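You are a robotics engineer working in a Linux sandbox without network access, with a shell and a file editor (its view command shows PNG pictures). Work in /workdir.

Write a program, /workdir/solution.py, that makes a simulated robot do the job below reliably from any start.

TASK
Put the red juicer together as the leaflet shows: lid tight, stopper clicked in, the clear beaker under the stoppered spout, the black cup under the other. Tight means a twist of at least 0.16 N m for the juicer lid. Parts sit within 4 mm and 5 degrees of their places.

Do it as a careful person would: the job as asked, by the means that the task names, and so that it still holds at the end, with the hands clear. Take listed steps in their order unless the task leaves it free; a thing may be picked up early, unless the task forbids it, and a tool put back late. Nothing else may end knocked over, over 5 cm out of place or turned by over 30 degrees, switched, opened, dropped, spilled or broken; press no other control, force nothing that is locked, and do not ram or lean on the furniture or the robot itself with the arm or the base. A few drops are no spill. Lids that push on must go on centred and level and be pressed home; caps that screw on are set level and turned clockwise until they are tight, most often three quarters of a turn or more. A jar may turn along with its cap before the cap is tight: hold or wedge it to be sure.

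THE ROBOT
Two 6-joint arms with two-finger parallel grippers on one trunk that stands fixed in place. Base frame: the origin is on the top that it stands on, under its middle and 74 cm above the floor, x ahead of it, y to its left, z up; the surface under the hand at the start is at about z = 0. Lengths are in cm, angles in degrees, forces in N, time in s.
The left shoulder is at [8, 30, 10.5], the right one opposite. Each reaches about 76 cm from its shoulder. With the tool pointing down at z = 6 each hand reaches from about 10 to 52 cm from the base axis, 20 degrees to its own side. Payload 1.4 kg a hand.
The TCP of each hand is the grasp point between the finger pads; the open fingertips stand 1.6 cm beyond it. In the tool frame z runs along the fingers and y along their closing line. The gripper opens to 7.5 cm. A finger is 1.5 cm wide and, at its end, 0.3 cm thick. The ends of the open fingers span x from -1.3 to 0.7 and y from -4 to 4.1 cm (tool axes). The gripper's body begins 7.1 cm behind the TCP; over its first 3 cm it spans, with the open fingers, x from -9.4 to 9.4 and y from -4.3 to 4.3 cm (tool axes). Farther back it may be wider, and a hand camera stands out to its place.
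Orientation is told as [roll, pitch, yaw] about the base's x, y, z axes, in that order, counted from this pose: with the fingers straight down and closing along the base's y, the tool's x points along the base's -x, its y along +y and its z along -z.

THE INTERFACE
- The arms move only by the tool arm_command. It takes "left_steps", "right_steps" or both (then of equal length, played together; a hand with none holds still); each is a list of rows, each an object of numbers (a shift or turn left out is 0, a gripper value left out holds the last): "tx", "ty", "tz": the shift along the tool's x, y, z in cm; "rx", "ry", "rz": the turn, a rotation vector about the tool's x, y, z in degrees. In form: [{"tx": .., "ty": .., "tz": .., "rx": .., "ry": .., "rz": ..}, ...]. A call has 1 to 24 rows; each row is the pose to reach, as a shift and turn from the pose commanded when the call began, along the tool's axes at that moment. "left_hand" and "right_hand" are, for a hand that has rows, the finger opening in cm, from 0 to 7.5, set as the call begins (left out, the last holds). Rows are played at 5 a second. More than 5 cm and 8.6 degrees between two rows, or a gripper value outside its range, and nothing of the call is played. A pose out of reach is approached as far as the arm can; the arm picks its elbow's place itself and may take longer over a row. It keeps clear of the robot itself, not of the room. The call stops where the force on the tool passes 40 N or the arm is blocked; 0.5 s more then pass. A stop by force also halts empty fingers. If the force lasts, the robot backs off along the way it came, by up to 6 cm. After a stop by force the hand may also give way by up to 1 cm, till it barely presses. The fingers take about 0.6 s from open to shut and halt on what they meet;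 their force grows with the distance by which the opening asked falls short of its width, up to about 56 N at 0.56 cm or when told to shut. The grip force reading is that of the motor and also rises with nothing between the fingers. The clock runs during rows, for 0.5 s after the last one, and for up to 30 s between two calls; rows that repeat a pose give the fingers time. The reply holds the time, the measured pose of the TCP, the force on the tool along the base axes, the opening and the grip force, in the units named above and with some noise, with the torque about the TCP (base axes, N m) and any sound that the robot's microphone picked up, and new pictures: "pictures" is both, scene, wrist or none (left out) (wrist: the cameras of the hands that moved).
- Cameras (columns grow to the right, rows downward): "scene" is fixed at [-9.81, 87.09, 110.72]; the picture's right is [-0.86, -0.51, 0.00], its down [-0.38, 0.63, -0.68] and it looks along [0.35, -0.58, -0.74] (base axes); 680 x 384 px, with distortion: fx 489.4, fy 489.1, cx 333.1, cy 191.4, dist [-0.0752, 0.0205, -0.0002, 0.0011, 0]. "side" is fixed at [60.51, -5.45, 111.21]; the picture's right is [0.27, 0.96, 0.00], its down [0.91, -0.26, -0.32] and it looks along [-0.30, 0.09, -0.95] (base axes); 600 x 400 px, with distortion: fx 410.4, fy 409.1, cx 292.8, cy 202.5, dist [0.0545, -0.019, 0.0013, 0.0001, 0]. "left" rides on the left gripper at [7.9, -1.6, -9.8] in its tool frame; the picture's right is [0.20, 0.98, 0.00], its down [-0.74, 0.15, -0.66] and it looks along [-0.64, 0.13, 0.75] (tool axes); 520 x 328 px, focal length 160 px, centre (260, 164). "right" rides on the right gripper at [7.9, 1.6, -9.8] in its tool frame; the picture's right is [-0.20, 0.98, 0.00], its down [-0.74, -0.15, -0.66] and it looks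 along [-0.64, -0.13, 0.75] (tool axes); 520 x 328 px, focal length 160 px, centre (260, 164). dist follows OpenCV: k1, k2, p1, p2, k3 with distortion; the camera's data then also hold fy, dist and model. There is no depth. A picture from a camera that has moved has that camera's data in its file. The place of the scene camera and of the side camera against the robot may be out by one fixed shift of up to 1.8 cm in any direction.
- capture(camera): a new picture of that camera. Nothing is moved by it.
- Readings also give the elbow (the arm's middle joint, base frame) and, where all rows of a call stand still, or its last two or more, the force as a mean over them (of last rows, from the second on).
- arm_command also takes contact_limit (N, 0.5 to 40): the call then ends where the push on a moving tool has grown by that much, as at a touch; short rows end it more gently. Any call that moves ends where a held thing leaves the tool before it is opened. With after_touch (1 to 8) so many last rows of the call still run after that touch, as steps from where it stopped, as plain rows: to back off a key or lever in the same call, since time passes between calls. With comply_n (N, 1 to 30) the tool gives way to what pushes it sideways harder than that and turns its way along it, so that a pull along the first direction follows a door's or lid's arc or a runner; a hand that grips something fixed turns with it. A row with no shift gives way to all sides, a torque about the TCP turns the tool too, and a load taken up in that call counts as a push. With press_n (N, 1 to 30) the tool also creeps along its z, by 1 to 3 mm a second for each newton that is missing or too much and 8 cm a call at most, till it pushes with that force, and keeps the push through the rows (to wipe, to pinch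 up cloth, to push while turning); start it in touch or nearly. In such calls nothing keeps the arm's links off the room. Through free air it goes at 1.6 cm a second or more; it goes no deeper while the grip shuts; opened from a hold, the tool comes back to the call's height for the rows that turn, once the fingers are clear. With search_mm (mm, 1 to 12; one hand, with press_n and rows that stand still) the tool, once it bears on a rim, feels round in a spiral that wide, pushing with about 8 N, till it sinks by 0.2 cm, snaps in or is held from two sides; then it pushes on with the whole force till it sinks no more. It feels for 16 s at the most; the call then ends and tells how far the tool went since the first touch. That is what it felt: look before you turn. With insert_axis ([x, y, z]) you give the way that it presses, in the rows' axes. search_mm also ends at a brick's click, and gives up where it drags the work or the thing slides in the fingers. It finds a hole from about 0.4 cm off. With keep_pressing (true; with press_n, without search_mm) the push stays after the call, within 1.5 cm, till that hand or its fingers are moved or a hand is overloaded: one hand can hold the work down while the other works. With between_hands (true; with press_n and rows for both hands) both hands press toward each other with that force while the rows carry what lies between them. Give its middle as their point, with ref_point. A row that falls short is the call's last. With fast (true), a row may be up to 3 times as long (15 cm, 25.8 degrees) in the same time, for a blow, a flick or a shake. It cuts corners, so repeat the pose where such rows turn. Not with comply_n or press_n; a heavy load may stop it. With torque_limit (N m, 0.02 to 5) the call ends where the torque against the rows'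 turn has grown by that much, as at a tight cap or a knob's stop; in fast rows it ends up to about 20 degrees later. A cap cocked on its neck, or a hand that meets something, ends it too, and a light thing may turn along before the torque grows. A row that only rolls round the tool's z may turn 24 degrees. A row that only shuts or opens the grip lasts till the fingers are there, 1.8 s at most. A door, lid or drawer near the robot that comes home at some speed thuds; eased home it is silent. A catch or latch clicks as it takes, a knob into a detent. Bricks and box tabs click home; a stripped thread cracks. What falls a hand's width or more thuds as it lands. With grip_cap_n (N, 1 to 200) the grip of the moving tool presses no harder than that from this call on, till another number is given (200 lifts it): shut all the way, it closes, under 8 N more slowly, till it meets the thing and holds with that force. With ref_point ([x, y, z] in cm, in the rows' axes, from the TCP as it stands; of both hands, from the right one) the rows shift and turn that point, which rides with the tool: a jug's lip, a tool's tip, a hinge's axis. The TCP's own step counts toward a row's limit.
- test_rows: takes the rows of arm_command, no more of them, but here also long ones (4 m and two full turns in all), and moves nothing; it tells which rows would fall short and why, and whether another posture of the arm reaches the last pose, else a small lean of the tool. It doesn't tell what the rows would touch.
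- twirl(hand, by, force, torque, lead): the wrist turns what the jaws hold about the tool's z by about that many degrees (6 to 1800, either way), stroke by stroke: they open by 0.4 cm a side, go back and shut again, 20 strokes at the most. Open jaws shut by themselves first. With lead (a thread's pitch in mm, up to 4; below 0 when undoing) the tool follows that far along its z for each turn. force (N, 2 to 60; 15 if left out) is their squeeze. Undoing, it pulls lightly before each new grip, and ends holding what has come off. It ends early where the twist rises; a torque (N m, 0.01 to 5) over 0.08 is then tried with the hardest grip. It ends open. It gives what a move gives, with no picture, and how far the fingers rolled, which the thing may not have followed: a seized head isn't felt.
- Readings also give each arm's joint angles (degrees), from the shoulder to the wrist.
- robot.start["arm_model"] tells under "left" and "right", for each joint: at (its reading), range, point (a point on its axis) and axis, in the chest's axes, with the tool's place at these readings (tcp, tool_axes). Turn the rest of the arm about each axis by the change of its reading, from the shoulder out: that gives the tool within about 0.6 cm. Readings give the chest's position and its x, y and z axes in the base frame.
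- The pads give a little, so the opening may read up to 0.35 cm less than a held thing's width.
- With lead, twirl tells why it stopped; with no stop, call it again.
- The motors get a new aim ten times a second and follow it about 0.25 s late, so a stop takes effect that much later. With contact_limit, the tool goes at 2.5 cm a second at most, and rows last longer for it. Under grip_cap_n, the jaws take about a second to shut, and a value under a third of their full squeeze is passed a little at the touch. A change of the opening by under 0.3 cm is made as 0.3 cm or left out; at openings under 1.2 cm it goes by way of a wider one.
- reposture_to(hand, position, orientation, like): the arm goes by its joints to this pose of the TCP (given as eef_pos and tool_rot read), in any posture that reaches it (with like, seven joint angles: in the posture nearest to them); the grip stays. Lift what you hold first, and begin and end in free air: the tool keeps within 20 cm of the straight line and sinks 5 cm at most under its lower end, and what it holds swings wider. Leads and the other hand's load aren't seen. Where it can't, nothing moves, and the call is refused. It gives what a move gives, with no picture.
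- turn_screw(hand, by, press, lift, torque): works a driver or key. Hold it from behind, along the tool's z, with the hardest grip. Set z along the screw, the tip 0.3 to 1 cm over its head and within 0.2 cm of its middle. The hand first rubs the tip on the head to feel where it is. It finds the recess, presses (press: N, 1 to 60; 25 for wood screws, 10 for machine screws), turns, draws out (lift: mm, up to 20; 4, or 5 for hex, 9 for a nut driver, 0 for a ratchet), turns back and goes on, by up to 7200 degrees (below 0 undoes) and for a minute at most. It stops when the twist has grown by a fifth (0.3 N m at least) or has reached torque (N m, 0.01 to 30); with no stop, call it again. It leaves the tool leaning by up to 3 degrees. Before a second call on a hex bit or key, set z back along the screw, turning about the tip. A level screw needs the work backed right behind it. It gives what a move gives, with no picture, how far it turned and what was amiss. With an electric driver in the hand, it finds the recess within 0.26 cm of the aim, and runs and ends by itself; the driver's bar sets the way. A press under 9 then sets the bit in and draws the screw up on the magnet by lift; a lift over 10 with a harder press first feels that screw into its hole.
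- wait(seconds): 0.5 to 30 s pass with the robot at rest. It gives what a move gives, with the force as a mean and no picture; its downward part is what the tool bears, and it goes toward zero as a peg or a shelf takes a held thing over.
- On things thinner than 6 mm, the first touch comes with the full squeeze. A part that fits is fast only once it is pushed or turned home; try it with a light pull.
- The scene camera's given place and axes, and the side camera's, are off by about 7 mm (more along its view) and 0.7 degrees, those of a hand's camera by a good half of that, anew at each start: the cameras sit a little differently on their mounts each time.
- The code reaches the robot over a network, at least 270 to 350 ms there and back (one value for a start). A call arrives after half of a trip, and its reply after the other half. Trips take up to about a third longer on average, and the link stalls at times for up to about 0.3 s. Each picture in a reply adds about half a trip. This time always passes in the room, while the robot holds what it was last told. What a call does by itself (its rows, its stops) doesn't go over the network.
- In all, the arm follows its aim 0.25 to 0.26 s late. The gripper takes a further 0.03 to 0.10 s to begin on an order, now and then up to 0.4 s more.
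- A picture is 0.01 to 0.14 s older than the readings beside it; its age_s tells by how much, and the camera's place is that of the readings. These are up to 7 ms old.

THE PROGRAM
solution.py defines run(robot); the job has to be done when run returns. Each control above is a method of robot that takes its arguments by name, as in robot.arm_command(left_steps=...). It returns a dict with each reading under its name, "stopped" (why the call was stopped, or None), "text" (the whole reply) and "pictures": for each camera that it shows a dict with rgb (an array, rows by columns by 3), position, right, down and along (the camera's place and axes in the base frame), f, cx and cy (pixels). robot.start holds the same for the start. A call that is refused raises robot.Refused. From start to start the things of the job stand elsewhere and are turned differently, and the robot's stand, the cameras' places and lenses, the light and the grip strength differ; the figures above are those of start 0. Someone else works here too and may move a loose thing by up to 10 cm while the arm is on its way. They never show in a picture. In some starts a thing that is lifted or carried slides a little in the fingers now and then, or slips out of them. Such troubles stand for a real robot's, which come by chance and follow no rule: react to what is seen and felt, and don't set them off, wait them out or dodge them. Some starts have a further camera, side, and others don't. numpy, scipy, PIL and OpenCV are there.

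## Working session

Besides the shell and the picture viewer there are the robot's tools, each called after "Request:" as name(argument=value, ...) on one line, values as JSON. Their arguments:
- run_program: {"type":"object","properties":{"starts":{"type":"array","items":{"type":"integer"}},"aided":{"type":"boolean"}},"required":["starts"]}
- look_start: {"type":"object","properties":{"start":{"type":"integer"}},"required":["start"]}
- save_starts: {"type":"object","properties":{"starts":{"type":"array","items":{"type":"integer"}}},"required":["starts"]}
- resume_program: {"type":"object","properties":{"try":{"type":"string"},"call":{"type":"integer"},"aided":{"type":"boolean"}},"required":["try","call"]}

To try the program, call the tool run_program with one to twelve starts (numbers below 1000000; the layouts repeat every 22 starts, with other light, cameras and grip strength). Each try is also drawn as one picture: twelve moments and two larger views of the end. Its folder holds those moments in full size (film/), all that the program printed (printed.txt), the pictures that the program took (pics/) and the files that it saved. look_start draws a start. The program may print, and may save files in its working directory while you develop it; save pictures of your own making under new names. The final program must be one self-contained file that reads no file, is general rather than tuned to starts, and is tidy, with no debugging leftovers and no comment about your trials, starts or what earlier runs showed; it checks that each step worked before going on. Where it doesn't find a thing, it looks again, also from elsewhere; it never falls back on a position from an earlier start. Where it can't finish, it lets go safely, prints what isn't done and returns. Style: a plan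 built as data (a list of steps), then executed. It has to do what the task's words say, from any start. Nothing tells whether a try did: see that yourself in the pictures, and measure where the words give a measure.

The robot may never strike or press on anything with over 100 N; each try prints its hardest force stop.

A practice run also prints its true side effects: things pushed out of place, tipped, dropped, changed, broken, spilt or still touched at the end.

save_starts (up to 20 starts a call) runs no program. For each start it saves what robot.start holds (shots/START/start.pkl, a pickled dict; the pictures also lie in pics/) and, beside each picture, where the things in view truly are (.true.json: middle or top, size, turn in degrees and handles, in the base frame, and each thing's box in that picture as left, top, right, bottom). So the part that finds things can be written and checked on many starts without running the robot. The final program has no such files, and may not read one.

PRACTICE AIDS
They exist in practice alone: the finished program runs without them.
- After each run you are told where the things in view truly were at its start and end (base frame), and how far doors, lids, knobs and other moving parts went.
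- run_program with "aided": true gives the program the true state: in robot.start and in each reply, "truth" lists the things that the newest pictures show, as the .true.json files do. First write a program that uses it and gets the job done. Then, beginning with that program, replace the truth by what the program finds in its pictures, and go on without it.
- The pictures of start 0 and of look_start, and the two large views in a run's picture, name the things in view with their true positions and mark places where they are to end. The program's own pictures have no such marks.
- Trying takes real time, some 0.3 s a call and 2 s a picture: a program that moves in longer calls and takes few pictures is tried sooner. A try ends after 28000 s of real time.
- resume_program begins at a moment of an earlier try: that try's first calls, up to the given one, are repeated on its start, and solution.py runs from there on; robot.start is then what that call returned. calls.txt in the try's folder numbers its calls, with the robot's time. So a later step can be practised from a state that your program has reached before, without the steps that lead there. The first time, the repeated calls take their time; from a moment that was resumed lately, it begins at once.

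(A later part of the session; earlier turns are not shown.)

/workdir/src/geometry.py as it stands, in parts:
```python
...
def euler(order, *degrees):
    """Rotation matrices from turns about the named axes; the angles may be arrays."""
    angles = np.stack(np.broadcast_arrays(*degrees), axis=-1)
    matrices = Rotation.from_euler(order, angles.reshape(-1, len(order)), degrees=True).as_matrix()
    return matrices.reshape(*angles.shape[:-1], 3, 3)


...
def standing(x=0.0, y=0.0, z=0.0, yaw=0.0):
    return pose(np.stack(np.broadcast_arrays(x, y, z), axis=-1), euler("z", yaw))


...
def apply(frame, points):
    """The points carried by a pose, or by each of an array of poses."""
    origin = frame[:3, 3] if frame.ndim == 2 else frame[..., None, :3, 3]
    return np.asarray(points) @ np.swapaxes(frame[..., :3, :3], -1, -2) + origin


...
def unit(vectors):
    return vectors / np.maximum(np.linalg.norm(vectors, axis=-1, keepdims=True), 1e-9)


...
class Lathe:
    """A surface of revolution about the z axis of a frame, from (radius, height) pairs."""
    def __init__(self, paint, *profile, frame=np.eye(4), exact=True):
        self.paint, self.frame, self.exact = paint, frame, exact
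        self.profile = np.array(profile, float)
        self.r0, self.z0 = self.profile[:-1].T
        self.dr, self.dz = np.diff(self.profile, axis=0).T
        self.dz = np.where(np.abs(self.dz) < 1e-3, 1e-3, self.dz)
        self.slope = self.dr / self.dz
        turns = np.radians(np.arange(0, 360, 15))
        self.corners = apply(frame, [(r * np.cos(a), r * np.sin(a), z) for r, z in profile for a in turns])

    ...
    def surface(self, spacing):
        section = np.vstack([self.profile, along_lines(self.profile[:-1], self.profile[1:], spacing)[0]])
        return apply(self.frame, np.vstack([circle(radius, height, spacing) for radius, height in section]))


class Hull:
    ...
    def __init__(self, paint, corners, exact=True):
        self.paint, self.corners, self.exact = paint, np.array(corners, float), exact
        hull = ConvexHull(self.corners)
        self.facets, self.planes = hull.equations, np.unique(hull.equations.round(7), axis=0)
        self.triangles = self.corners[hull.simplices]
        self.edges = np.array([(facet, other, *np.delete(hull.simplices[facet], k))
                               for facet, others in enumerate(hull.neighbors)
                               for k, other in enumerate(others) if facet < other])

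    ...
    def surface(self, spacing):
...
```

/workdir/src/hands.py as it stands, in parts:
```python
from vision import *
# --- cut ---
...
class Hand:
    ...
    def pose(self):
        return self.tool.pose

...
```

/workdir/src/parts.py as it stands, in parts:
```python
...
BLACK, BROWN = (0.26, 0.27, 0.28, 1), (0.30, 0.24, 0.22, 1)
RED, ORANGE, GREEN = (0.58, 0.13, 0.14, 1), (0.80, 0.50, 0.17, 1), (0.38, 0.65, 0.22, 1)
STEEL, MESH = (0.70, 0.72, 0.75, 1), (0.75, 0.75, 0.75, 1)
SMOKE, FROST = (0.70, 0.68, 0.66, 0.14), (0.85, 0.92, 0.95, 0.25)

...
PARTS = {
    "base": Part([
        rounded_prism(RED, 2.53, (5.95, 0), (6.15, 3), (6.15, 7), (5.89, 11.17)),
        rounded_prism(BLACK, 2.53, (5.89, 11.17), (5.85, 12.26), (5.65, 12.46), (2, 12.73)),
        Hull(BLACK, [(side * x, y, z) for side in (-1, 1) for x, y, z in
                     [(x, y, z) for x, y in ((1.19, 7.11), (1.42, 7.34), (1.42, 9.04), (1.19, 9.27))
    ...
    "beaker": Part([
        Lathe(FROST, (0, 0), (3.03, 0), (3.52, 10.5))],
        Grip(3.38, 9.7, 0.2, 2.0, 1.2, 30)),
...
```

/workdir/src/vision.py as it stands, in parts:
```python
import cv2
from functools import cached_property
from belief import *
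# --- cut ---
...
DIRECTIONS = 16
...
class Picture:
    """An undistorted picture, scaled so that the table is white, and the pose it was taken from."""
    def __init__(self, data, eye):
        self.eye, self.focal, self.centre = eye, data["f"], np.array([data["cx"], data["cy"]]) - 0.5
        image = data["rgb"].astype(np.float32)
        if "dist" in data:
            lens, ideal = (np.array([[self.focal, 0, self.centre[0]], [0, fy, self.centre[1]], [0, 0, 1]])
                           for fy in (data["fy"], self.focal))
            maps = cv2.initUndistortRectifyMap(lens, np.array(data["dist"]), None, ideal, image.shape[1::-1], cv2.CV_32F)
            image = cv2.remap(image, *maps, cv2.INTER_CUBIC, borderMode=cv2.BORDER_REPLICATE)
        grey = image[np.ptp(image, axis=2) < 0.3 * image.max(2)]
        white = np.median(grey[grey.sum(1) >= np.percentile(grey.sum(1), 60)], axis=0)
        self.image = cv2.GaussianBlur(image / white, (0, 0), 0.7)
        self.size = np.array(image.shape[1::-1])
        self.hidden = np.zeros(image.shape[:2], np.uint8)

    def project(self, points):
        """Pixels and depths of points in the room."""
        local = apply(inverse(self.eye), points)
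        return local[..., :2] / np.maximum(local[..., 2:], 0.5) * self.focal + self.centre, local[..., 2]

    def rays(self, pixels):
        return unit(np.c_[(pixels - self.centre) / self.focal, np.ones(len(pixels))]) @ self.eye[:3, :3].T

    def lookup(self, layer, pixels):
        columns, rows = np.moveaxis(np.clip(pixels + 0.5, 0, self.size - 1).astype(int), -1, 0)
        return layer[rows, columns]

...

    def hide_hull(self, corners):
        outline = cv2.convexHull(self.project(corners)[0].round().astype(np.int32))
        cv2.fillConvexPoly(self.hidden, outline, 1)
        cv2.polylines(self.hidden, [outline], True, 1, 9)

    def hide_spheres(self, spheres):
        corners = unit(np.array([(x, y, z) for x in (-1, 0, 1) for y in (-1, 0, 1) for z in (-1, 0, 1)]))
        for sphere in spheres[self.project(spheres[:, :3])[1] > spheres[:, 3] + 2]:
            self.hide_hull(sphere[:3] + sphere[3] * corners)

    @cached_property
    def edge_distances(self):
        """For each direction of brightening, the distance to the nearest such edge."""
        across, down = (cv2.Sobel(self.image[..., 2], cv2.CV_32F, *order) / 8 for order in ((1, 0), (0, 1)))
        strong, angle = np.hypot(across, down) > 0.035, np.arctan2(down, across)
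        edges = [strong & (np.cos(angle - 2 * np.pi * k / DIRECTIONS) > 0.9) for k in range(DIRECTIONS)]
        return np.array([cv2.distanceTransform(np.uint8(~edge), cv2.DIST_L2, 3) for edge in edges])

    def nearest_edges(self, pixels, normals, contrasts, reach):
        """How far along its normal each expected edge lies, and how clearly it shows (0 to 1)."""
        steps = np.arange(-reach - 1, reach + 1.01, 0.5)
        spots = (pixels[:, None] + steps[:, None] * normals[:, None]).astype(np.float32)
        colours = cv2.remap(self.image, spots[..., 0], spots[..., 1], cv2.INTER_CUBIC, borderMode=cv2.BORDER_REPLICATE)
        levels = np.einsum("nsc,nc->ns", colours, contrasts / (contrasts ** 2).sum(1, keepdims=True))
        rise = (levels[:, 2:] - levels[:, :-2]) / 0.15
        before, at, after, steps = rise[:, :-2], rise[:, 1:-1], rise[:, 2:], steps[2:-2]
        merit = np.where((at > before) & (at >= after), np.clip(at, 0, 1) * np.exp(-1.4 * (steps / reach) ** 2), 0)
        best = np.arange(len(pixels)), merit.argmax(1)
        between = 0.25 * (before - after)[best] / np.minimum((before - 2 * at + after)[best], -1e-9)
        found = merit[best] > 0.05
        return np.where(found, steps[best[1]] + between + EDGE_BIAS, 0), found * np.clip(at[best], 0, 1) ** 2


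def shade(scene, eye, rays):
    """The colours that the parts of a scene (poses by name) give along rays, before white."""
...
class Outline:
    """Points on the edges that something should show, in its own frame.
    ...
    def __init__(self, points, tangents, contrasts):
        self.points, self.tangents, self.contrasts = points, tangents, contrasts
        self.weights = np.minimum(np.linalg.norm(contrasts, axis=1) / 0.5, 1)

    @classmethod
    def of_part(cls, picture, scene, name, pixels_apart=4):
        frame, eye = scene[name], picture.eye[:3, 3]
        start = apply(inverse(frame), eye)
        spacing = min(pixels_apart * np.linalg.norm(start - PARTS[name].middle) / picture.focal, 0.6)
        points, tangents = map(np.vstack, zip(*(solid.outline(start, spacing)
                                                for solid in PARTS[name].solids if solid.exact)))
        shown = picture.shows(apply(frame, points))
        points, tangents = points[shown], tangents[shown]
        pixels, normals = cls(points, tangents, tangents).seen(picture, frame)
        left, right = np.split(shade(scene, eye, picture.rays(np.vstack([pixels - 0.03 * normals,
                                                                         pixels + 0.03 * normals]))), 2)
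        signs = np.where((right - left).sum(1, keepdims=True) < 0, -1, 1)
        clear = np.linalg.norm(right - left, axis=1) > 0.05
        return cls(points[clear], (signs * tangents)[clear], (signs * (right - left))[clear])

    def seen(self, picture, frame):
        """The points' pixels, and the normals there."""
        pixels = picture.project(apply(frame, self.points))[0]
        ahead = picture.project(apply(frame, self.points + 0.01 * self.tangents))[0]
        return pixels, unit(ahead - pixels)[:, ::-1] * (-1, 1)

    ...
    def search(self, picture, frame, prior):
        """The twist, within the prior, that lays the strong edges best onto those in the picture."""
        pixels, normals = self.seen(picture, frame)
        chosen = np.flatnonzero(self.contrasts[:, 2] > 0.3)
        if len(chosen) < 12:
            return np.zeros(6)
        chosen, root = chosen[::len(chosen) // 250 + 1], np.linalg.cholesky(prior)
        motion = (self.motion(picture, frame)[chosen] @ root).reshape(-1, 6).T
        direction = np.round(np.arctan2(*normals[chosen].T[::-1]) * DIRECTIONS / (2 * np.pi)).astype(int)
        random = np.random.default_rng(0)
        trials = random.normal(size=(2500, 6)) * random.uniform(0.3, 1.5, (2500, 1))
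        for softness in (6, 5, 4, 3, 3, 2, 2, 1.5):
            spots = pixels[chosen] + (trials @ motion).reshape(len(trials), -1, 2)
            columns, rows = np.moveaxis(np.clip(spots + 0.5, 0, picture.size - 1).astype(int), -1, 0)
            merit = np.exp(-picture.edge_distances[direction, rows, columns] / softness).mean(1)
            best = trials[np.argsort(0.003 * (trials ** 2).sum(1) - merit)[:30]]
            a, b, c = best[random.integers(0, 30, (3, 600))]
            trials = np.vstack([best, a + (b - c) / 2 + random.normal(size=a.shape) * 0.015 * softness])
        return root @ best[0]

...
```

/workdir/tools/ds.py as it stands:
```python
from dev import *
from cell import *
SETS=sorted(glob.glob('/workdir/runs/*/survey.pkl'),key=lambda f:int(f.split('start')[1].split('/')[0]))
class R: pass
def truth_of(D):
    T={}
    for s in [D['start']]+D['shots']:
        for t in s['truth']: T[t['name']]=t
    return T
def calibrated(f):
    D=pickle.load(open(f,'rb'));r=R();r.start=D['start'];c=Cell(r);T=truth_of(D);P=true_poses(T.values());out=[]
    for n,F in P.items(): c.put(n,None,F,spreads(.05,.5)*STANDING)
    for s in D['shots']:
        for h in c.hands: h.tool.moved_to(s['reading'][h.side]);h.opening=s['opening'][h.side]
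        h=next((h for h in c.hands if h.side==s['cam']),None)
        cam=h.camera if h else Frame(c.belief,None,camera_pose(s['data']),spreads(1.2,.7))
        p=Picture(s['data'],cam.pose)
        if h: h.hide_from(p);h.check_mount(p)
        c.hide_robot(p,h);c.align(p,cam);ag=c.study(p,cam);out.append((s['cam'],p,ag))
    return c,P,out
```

View /workdir/view/b.png

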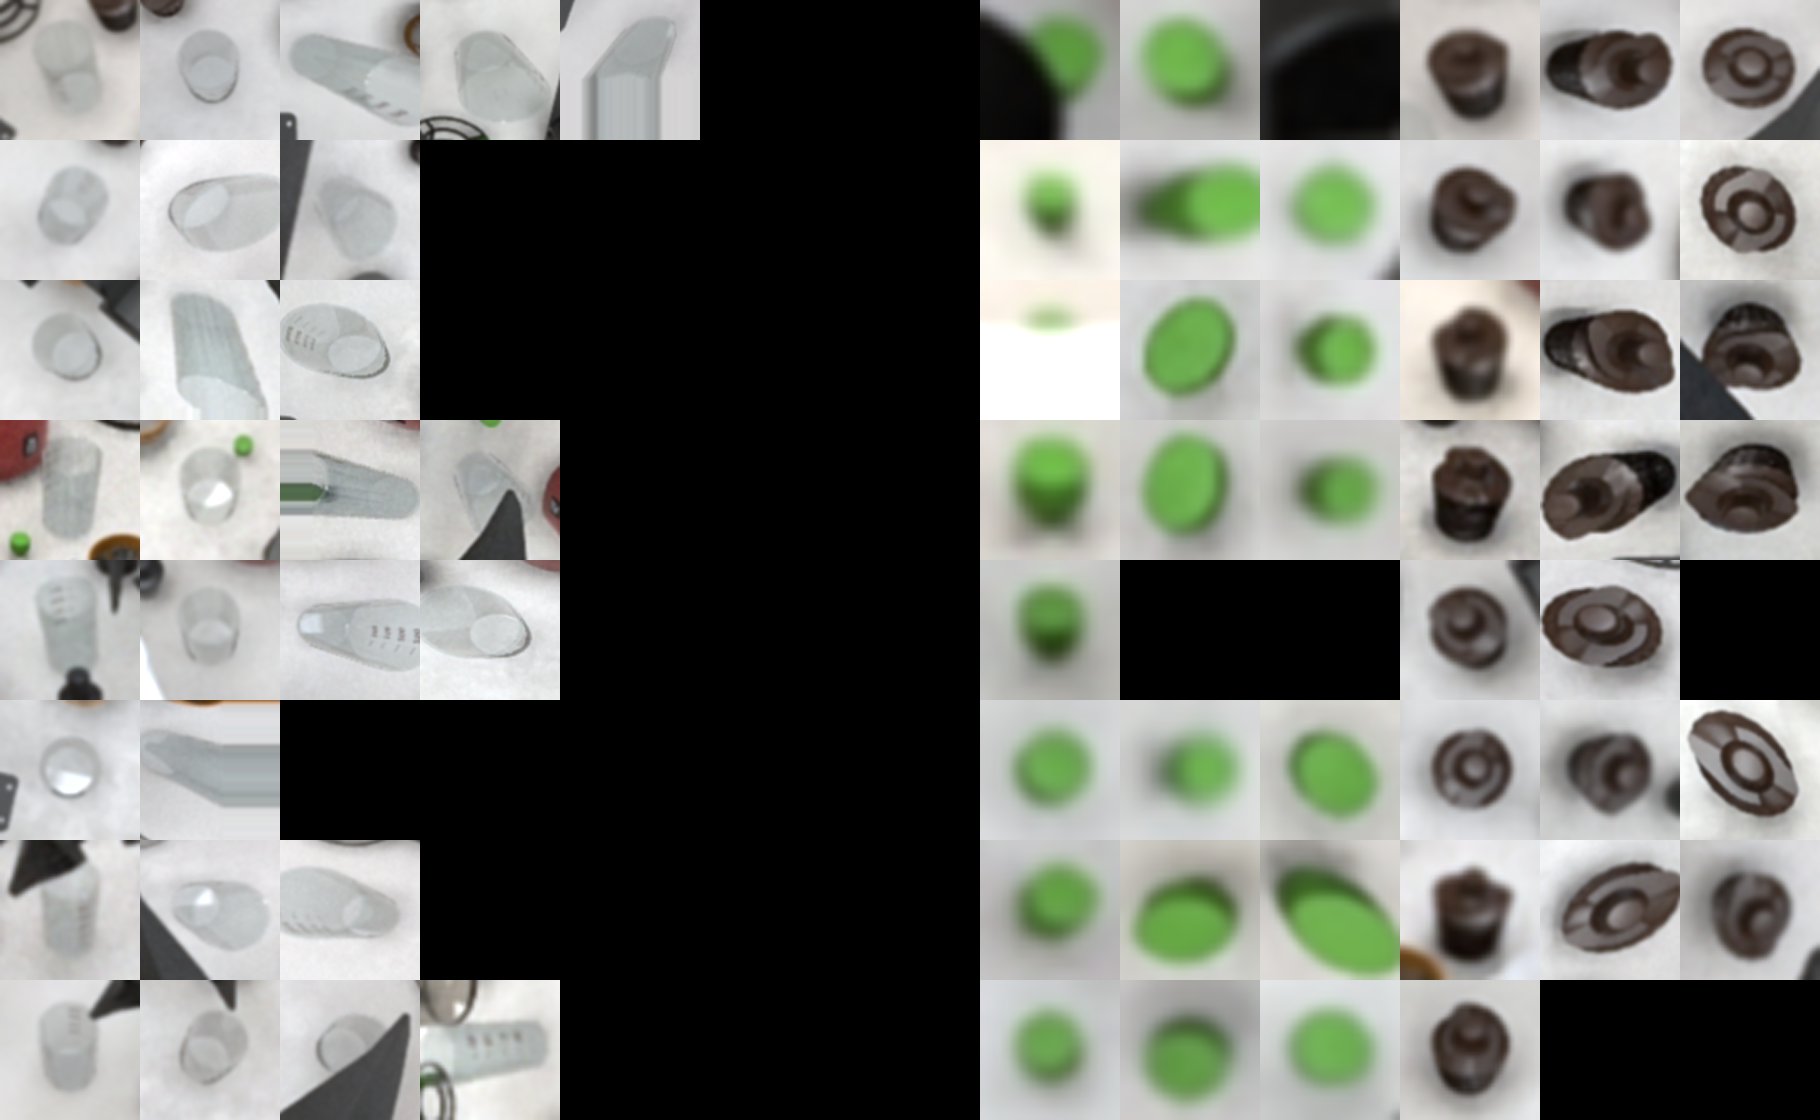

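```bash
cd /workdir; sed -i 's/^PYTHONPATH=/OPENBLAS_NUM_THREADS=1 OMP_NUM_THREADS=1 OPENCV_FOR_THREADS_NUM=1 PYTHONPATH=/' tools/py; python - <<'E'
s=open('src/parts.py').read()
s=s.replace("FROST = (0.70, 0.68, 0.66, 0.14), (0.85, 0.92, 0.95, 0.25)","FROST = (0.70, 0.68, 0.66, 0.14), (0.70, 0.74, 0.74, 0.25)")
s=s.replace("(0.38, 0.65, 0.22, 1)","(0.42, 0.70, 0.26, 1)")
s=s.replace("Lathe(FROST, (0, 0), (3.03, 0), (3.52, 10.5))],","Lathe(FROST, (0, 0), (3.03, 0), (3.52, 10.5))],")
open('src/parts.py','w').write(s)
s=open('src/geometry.py').read()
s=s.replace("""        self.paint, self.frame, self.exact = paint, frame, exact
""","""        self.paint, self.frame, self.exact = paint, frame, exact
        self.round = np.array_equal(frame, np.eye(4))
""")
s=s.replace("""        hull = ConvexHull(self.corners)
""","""        self.round = np.abs(self.corners[:, :2].mean(0)).max() < 0.01
        hull = ConvexHull(self.corners)
""")
open('src/geometry.py','w').write(s)
s=open('src/vision.py').read()
old=s[s.index("    @cached_property\n    def edge_distances"):s.index("    def nearest_edges")]
new='''    def edge_distances(self, faint=False):
        """For each direction of brightening, the distance to the nearest strong (or faint) edge."""
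        across, down = (cv2.Sobel(self.image[..., 2], cv2.CV_32F, *order) / 8 for order in ((1, 0), (0, 1)))
        slope, angle = np.hypot(across, down), np.arctan2(down, across)
        marked = slope > 0.035
        if faint:
            marked = (slope > 0.013) & (cv2.dilate(slope, np.ones((3, 3))) < 0.08)
        edges = [marked & (np.cos(angle - 2 * np.pi * k / DIRECTIONS) > 0.9) for k in range(DIRECTIONS)]
        return np.array([cv2.distanceTransform(np.uint8(~edge), cv2.DIST_L2, 3) for edge in edges])

'''
s=s.replace(old,new).replace("from functools import cached_property\n","")
s=s.replace("""        chosen = np.flatnonzero(self.contrasts[:, 2] > 0.3)
        if len(chosen) < 12:
            return np.zeros(6)
""","""        faint = self.contrasts[:, 2].max() < 0.3
        chosen, distances = np.flatnonzero(faint | (self.contrasts[:, 2] > 0.3)), picture.edge_distances(faint)
        if len(chosen) < 12:
            return np.zeros(6)
""").replace("picture.edge_distances[direction, rows, columns]","distances[direction, rows, columns]")
s=s.replace("def of_part(cls, picture, scene, name, pixels_apart=4):","def of_part(cls, picture, scene, name, pixels_apart=4, round_only=False):")
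s=s.replace("""        points, tangents = map(np.vstack, zip(*(solid.outline(start, spacing)
                                                for solid in PARTS[name].solids if solid.exact)))
""","""        solids = [solid for solid in PARTS[name].solids if solid.exact and (solid.round or not round_only)]
        points, tangents = map(np.vstack, zip(*(solid.outline(start, spacing) for solid in solids)))
""")
s=s.replace("self.weights = np.minimum(np.linalg.norm(contrasts, axis=1) / 0.5, 1)","self.weights = np.minimum(np.linalg.norm(contrasts, axis=1) / 0.4, 1)")
open('src/vision.py','w').write(s)
E
cat > src/finding.py <<'E'
from vision import *
# --- cut ---

# ----------------------------------------------------------------------------------------
# Searching the whole table for a part.
# ----------------------------------------------------------------------------------------

PLACES = np.array([(x, y, 0) for x in np.arange(3, 66, 0.6) for y in np.arange(-88, 88, 0.6)
                   if np.hypot(x - 8, abs(y) - 30) < 62], np.float32)


def spread_evenly(count, limit):
    return np.unique(np.linspace(0, count - 1, limit).astype(int))


@cache
def template(name, elevation):
    """How a part's round pieces look from its +x side: edge points, their tangents, patches, their colours."""
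    axes = euler("y", -elevation) @ np.array([(0, 0, -1), (1, 0, 0), (0, -1, 0)])
    blank = dict(rgb=np.full((200, 200, 3), 200), f=350, cx=100, cy=100)
    picture, scene = Picture(blank, pose(PARTS[name].middle - 55 * axes[:, 2], axes)), {name: np.eye(4)}
    outline = Outline.of_part(picture, scene, name, 1.5, round_only=True)
    clear = np.flatnonzero(outline.contrasts[:, 2] > 0.4 * outline.contrasts[:, 2].max())
    edges = clear[spread_evenly(len(clear), 48)]
    patches = np.vstack([solid.surface(0.4) for solid in PARTS[name].solids if solid.round])
    pixels = picture.project(patches)[0]
    inside = cKDTree(outline.seen(picture, np.eye(4))[0]).query(pixels)[0]
    inside = np.flatnonzero(inside > min(3, np.percentile(inside, 70)))
    chosen = inside[spread_evenly(len(inside), 20)]
    colours = shade(scene, picture.eye[:3, 3], picture.rays(pixels[chosen]))
    return outline.points[edges], outline.tangents[edges], patches[chosen], colours


def evidence(picture, name, places):
    """For each place on the table, how much it looks like the part, and how well it can be seen."""
    distances = picture.edge_distances(faint=name == "beaker")
    likeness, weights = np.zeros((2, len(places)))
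    toward = picture.eye[:3, 3] - places - PARTS[name].middle
    scales = picture.focal / np.linalg.norm(toward, axis=1)
    elevations = 10 * np.round(np.degrees(np.arcsin(unit(toward)[:, 2])) / 10)
    pixels, depths = picture.project(places + PARTS[name].middle)
    in_view = (depths > 8) & (pixels > 0).all(1) & (pixels < picture.size).all(1) & (elevations > 0)
    for elevation in np.unique(elevations[in_view]):
        points, tangents, patches, colours = template(name, elevation)
        group = np.flatnonzero(in_view & (elevations == elevation))
        for rows in np.array_split(group, len(group) // 2000 + 1):
            frames = standing(*places[rows].T, np.degrees(np.arctan2(toward[rows, 1], toward[rows, 0])))
            pixels, ahead, spots = (picture.project(apply(frames, local))[0]
                                    for local in (points, points + 0.05 * tangents, patches))
            run = ahead - pixels
            directions = np.round(np.arctan2(run[..., 0], -run[..., 1]) * DIRECTIONS / (2 * np.pi)).astype(int)
            misses = distances[(directions, *picture.indices(pixels))] / (0.8 + 0.3 * scales[rows, None])
            errors = np.square(picture.image[picture.indices(spots)] - colours).sum(-1)
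            shown, patches_shown = picture.covers(pixels), picture.covers(spots)
            likeness[rows] = ((np.exp(-misses) * shown).sum(1) / (shown.sum(1) + 2)
                              * np.sqrt((np.exp(-errors / 0.15) * patches_shown).sum(1) / (patches_shown.sum(1) + 1)))
            weights[rows] = shown.mean(1) ** 2 * np.minimum(scales[rows] / 4, 1.3)
    return likeness, weights
E
python - <<'E'
s=open('/workdir/src/vision.py').read()
old=s[s.index("    def lookup(self"):s.index("    def hide_hull")]
new='''    def indices(self, pixels):
        """The rows and columns of the nearest pixels."""
        columns, rows = (np.clip(pixels[..., k] + 0.5, 0, self.size[k] - 1).astype(int) for k in (0, 1))
        return rows, columns

    def covers(self, pixels):
        return self.hidden[self.indices(pixels)] == 0

    def shows(self, points):
        pixels, depths = self.project(points)
        return (depths > 2) & self.covers(pixels)

'''
s=s.replace(old,new).replace("self.hidden = np.zeros(image.shape[:2], np.uint8)","self.hidden = np.pad(np.zeros(self.size[::-1] - 6, np.uint8), 3, constant_values=1)")
s=s.replace("""            columns, rows = np.moveaxis(np.clip(spots + 0.5, 0, picture.size - 1).astype(int), -1, 0)
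""","").replace("distances[direction, rows, columns]","distances[(direction, *picture.indices(spots))]")
open('/workdir/src/vision.py','w').write(s)
E
sed -i 's/^from vision import \*/from finding import */' src/hands.py
cat > /tmp/d3.py <<'E'
from ds import *
from finding import *
S={n:[] for n in PARTS};S1={n:[] for n in PARTS}
for f in SETS[:int(sys.argv[1])]:
    c,P,V=calibrated(f);t0=time.process_time()
    for n in PARTS:
        E=np.array([evidence(p,n,PLACES) for _,p,_ in V]);d=np.linalg.norm(PLACES-c.things[n].pose[:3,3],axis=1)
        m=(E[:,0]*E[:,1]).sum(0)/(E[:,1].sum(0)+.5);k=np.where(d>2.5,m,0).argmax();S[n].append('%.0f/%.0f'%(100*m[d<1].max(),100*m[k]))
        m=E[0,0]*np.minimum(E[0,1]/E[0,1].max()*2,1);S1[n].append('%.0f/%.0f'%(100*m[d<1].max(),100*m[d>2.5].max()))
print(time.process_time()-t0)
for n in PARTS: print(n[:5],' '.join(S[n]),'|',' '.join(S1[n]))
E
time tools/py /tmp/d3.py 12
```

```text
20.937872083000002
base 61/23 59/29 62/24 61/25 53/20 58/30 59/22 57/21 57/21 59/29 59/29 58/26 | 66/33 70/44 71/45 70/40 62/43 1/33 12/30 69/47 29/26 79/50 66/38 38/32
drum 30/41 25/41 28/41 30/34 29/43 24/38 31/39 28/34 28/29 25/40 30/34 26/39 | 31/49 42/30 13/50 0/52 38/49 24/40 40/46 27/37 9/33 33/46 63/52 34/43
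wiper 53/21 34/20 58/25 59/18 50/25 44/22 46/21 53/20 50/19 47/21 50/21 48/20 | 62/28 0/29 13/30 0/26 60/40 74/38 67/34 58/34 34/28 60/37 63/29 69/31
strai 41/30 35/35 20/29 39/28 35/28 36/26 35/30 34/27 43/28 33/25 39/30 41/28 | 45/41 44/25 0/29 38/26 40/39 49/31 32/36 15/42 0/30 33/46 44/36 47/37
auger 73/43 70/53 69/52 63/48 60/43 63/53 60/50 55/48 60/52 80/50 62/48 57/43 | 89/63 0/63 86/67 81/57 54/60 4/50 49/60 85/65 0/63 0/57 53/59 1/46
lid 35/33 39/31 37/32 37/32 38/35 35/30 32/31 35/32 28/33 35/30 32/31 37/35 | 43/37 6/46 46/31 58/30 39/40 1/34 25/44 28/44 35/37 0/37 47/38 37/40
hoppe 70/25 68/24 76/22 56/24 76/23 72/27 65/27 67/22 67/23 69/27 60/26 63/22 | 1/30 21/44 75/32 34/38 74/41 0/42 7/47 3/43 0/32 0/47 73/35 0/37
pushe 75/48 79/47 70/47 70/39 67/43 70/50 77/46 74/42 72/42 78/52 62/46 70/45 | 84/64 89/55 82/69 89/54 87/54 0/45 0/53 0/66 76/54 12/55 54/58 9/46
stopp 48/37 65/36 65/35 75/41 58/36 74/38 71/39 73/42 68/33 67/41 72/40 73/46 | 0/58 73/55 5/50 74/38 74/54 1/50 0/51 0/58 62/47 1/53 78/43 71/44
beake 51/25 52/22 28/26 39/31 46/26 51/27 56/27 38/23 45/30 49/28 50/26 36/24 | 70/44 34/37 0/29 50/31 52/45 0/30 43/54 68/37 0/21 64/46 46/36 62/37
cup 65/35 74/32 72/31 64/30 29/32 72/33 73/31 69/28 68/28 67/33 70/37 58/32 | 18/46 0/43 85/51 79/49 0/53 15/46 85/59 83/51 88/60 74/49 73/51 16/42
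real	5m28.333s
user	5m27.267s
sys	0m0.972s
```

```bash
cd /workdir; wc -l src/*.py tools/*.py; ls runs | tail -40
```

```text
   129 src/belief.py
   112 src/cell.py
    58 src/finding.py
   211 src/geometry.py
   150 src/hands.py
   147 src/job.py
   132 src/kinematics.py
   120 src/parts.py
   143 src/planning.py
   187 src/vision.py
    62 tools/ba.py
     9 tools/common.py
     7 tools/crop.py
    22 tools/dev.py
    20 tools/ds.py
    20 tools/err.py
    26 tools/err2.py
    28 tools/err3.py
    21 tools/feas.py
   122 tools/fit0.py
     4 tools/g2.py
    14 tools/g3.py
    27 tools/g4.py
    60 tools/harness.py
    35 tools/kin.py
    27 tools/models0.py
    14 tools/mont.py
    38 tools/pm.py
    38 tools/rz.py
    13 tools/sheet.py
    23 tools/survey.py
    19 tools/t1.py
    13 tools/t2.py
    21 tools/t3.py
     9 tools/t4.py
    10 tools/tab.py
    36 tools/wires.py
    79 tools/xlib.py
     8 tools/xp.py
    30 tools/zoom.py
  2244 total
002_start1
004_start0
005_start4
006_start0
006_start8
007_start0
008_start20
009_start0
010_start0
011_start0
012_start0
013_start0
014_start0
015_start0
016_start0
017_start0
018_start0
019_start1
019_start10
019_start12
019_start13
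019_start15
019_start16
019_start18
019_start2
019_start21
019_start3
019_start5
019_start7
```

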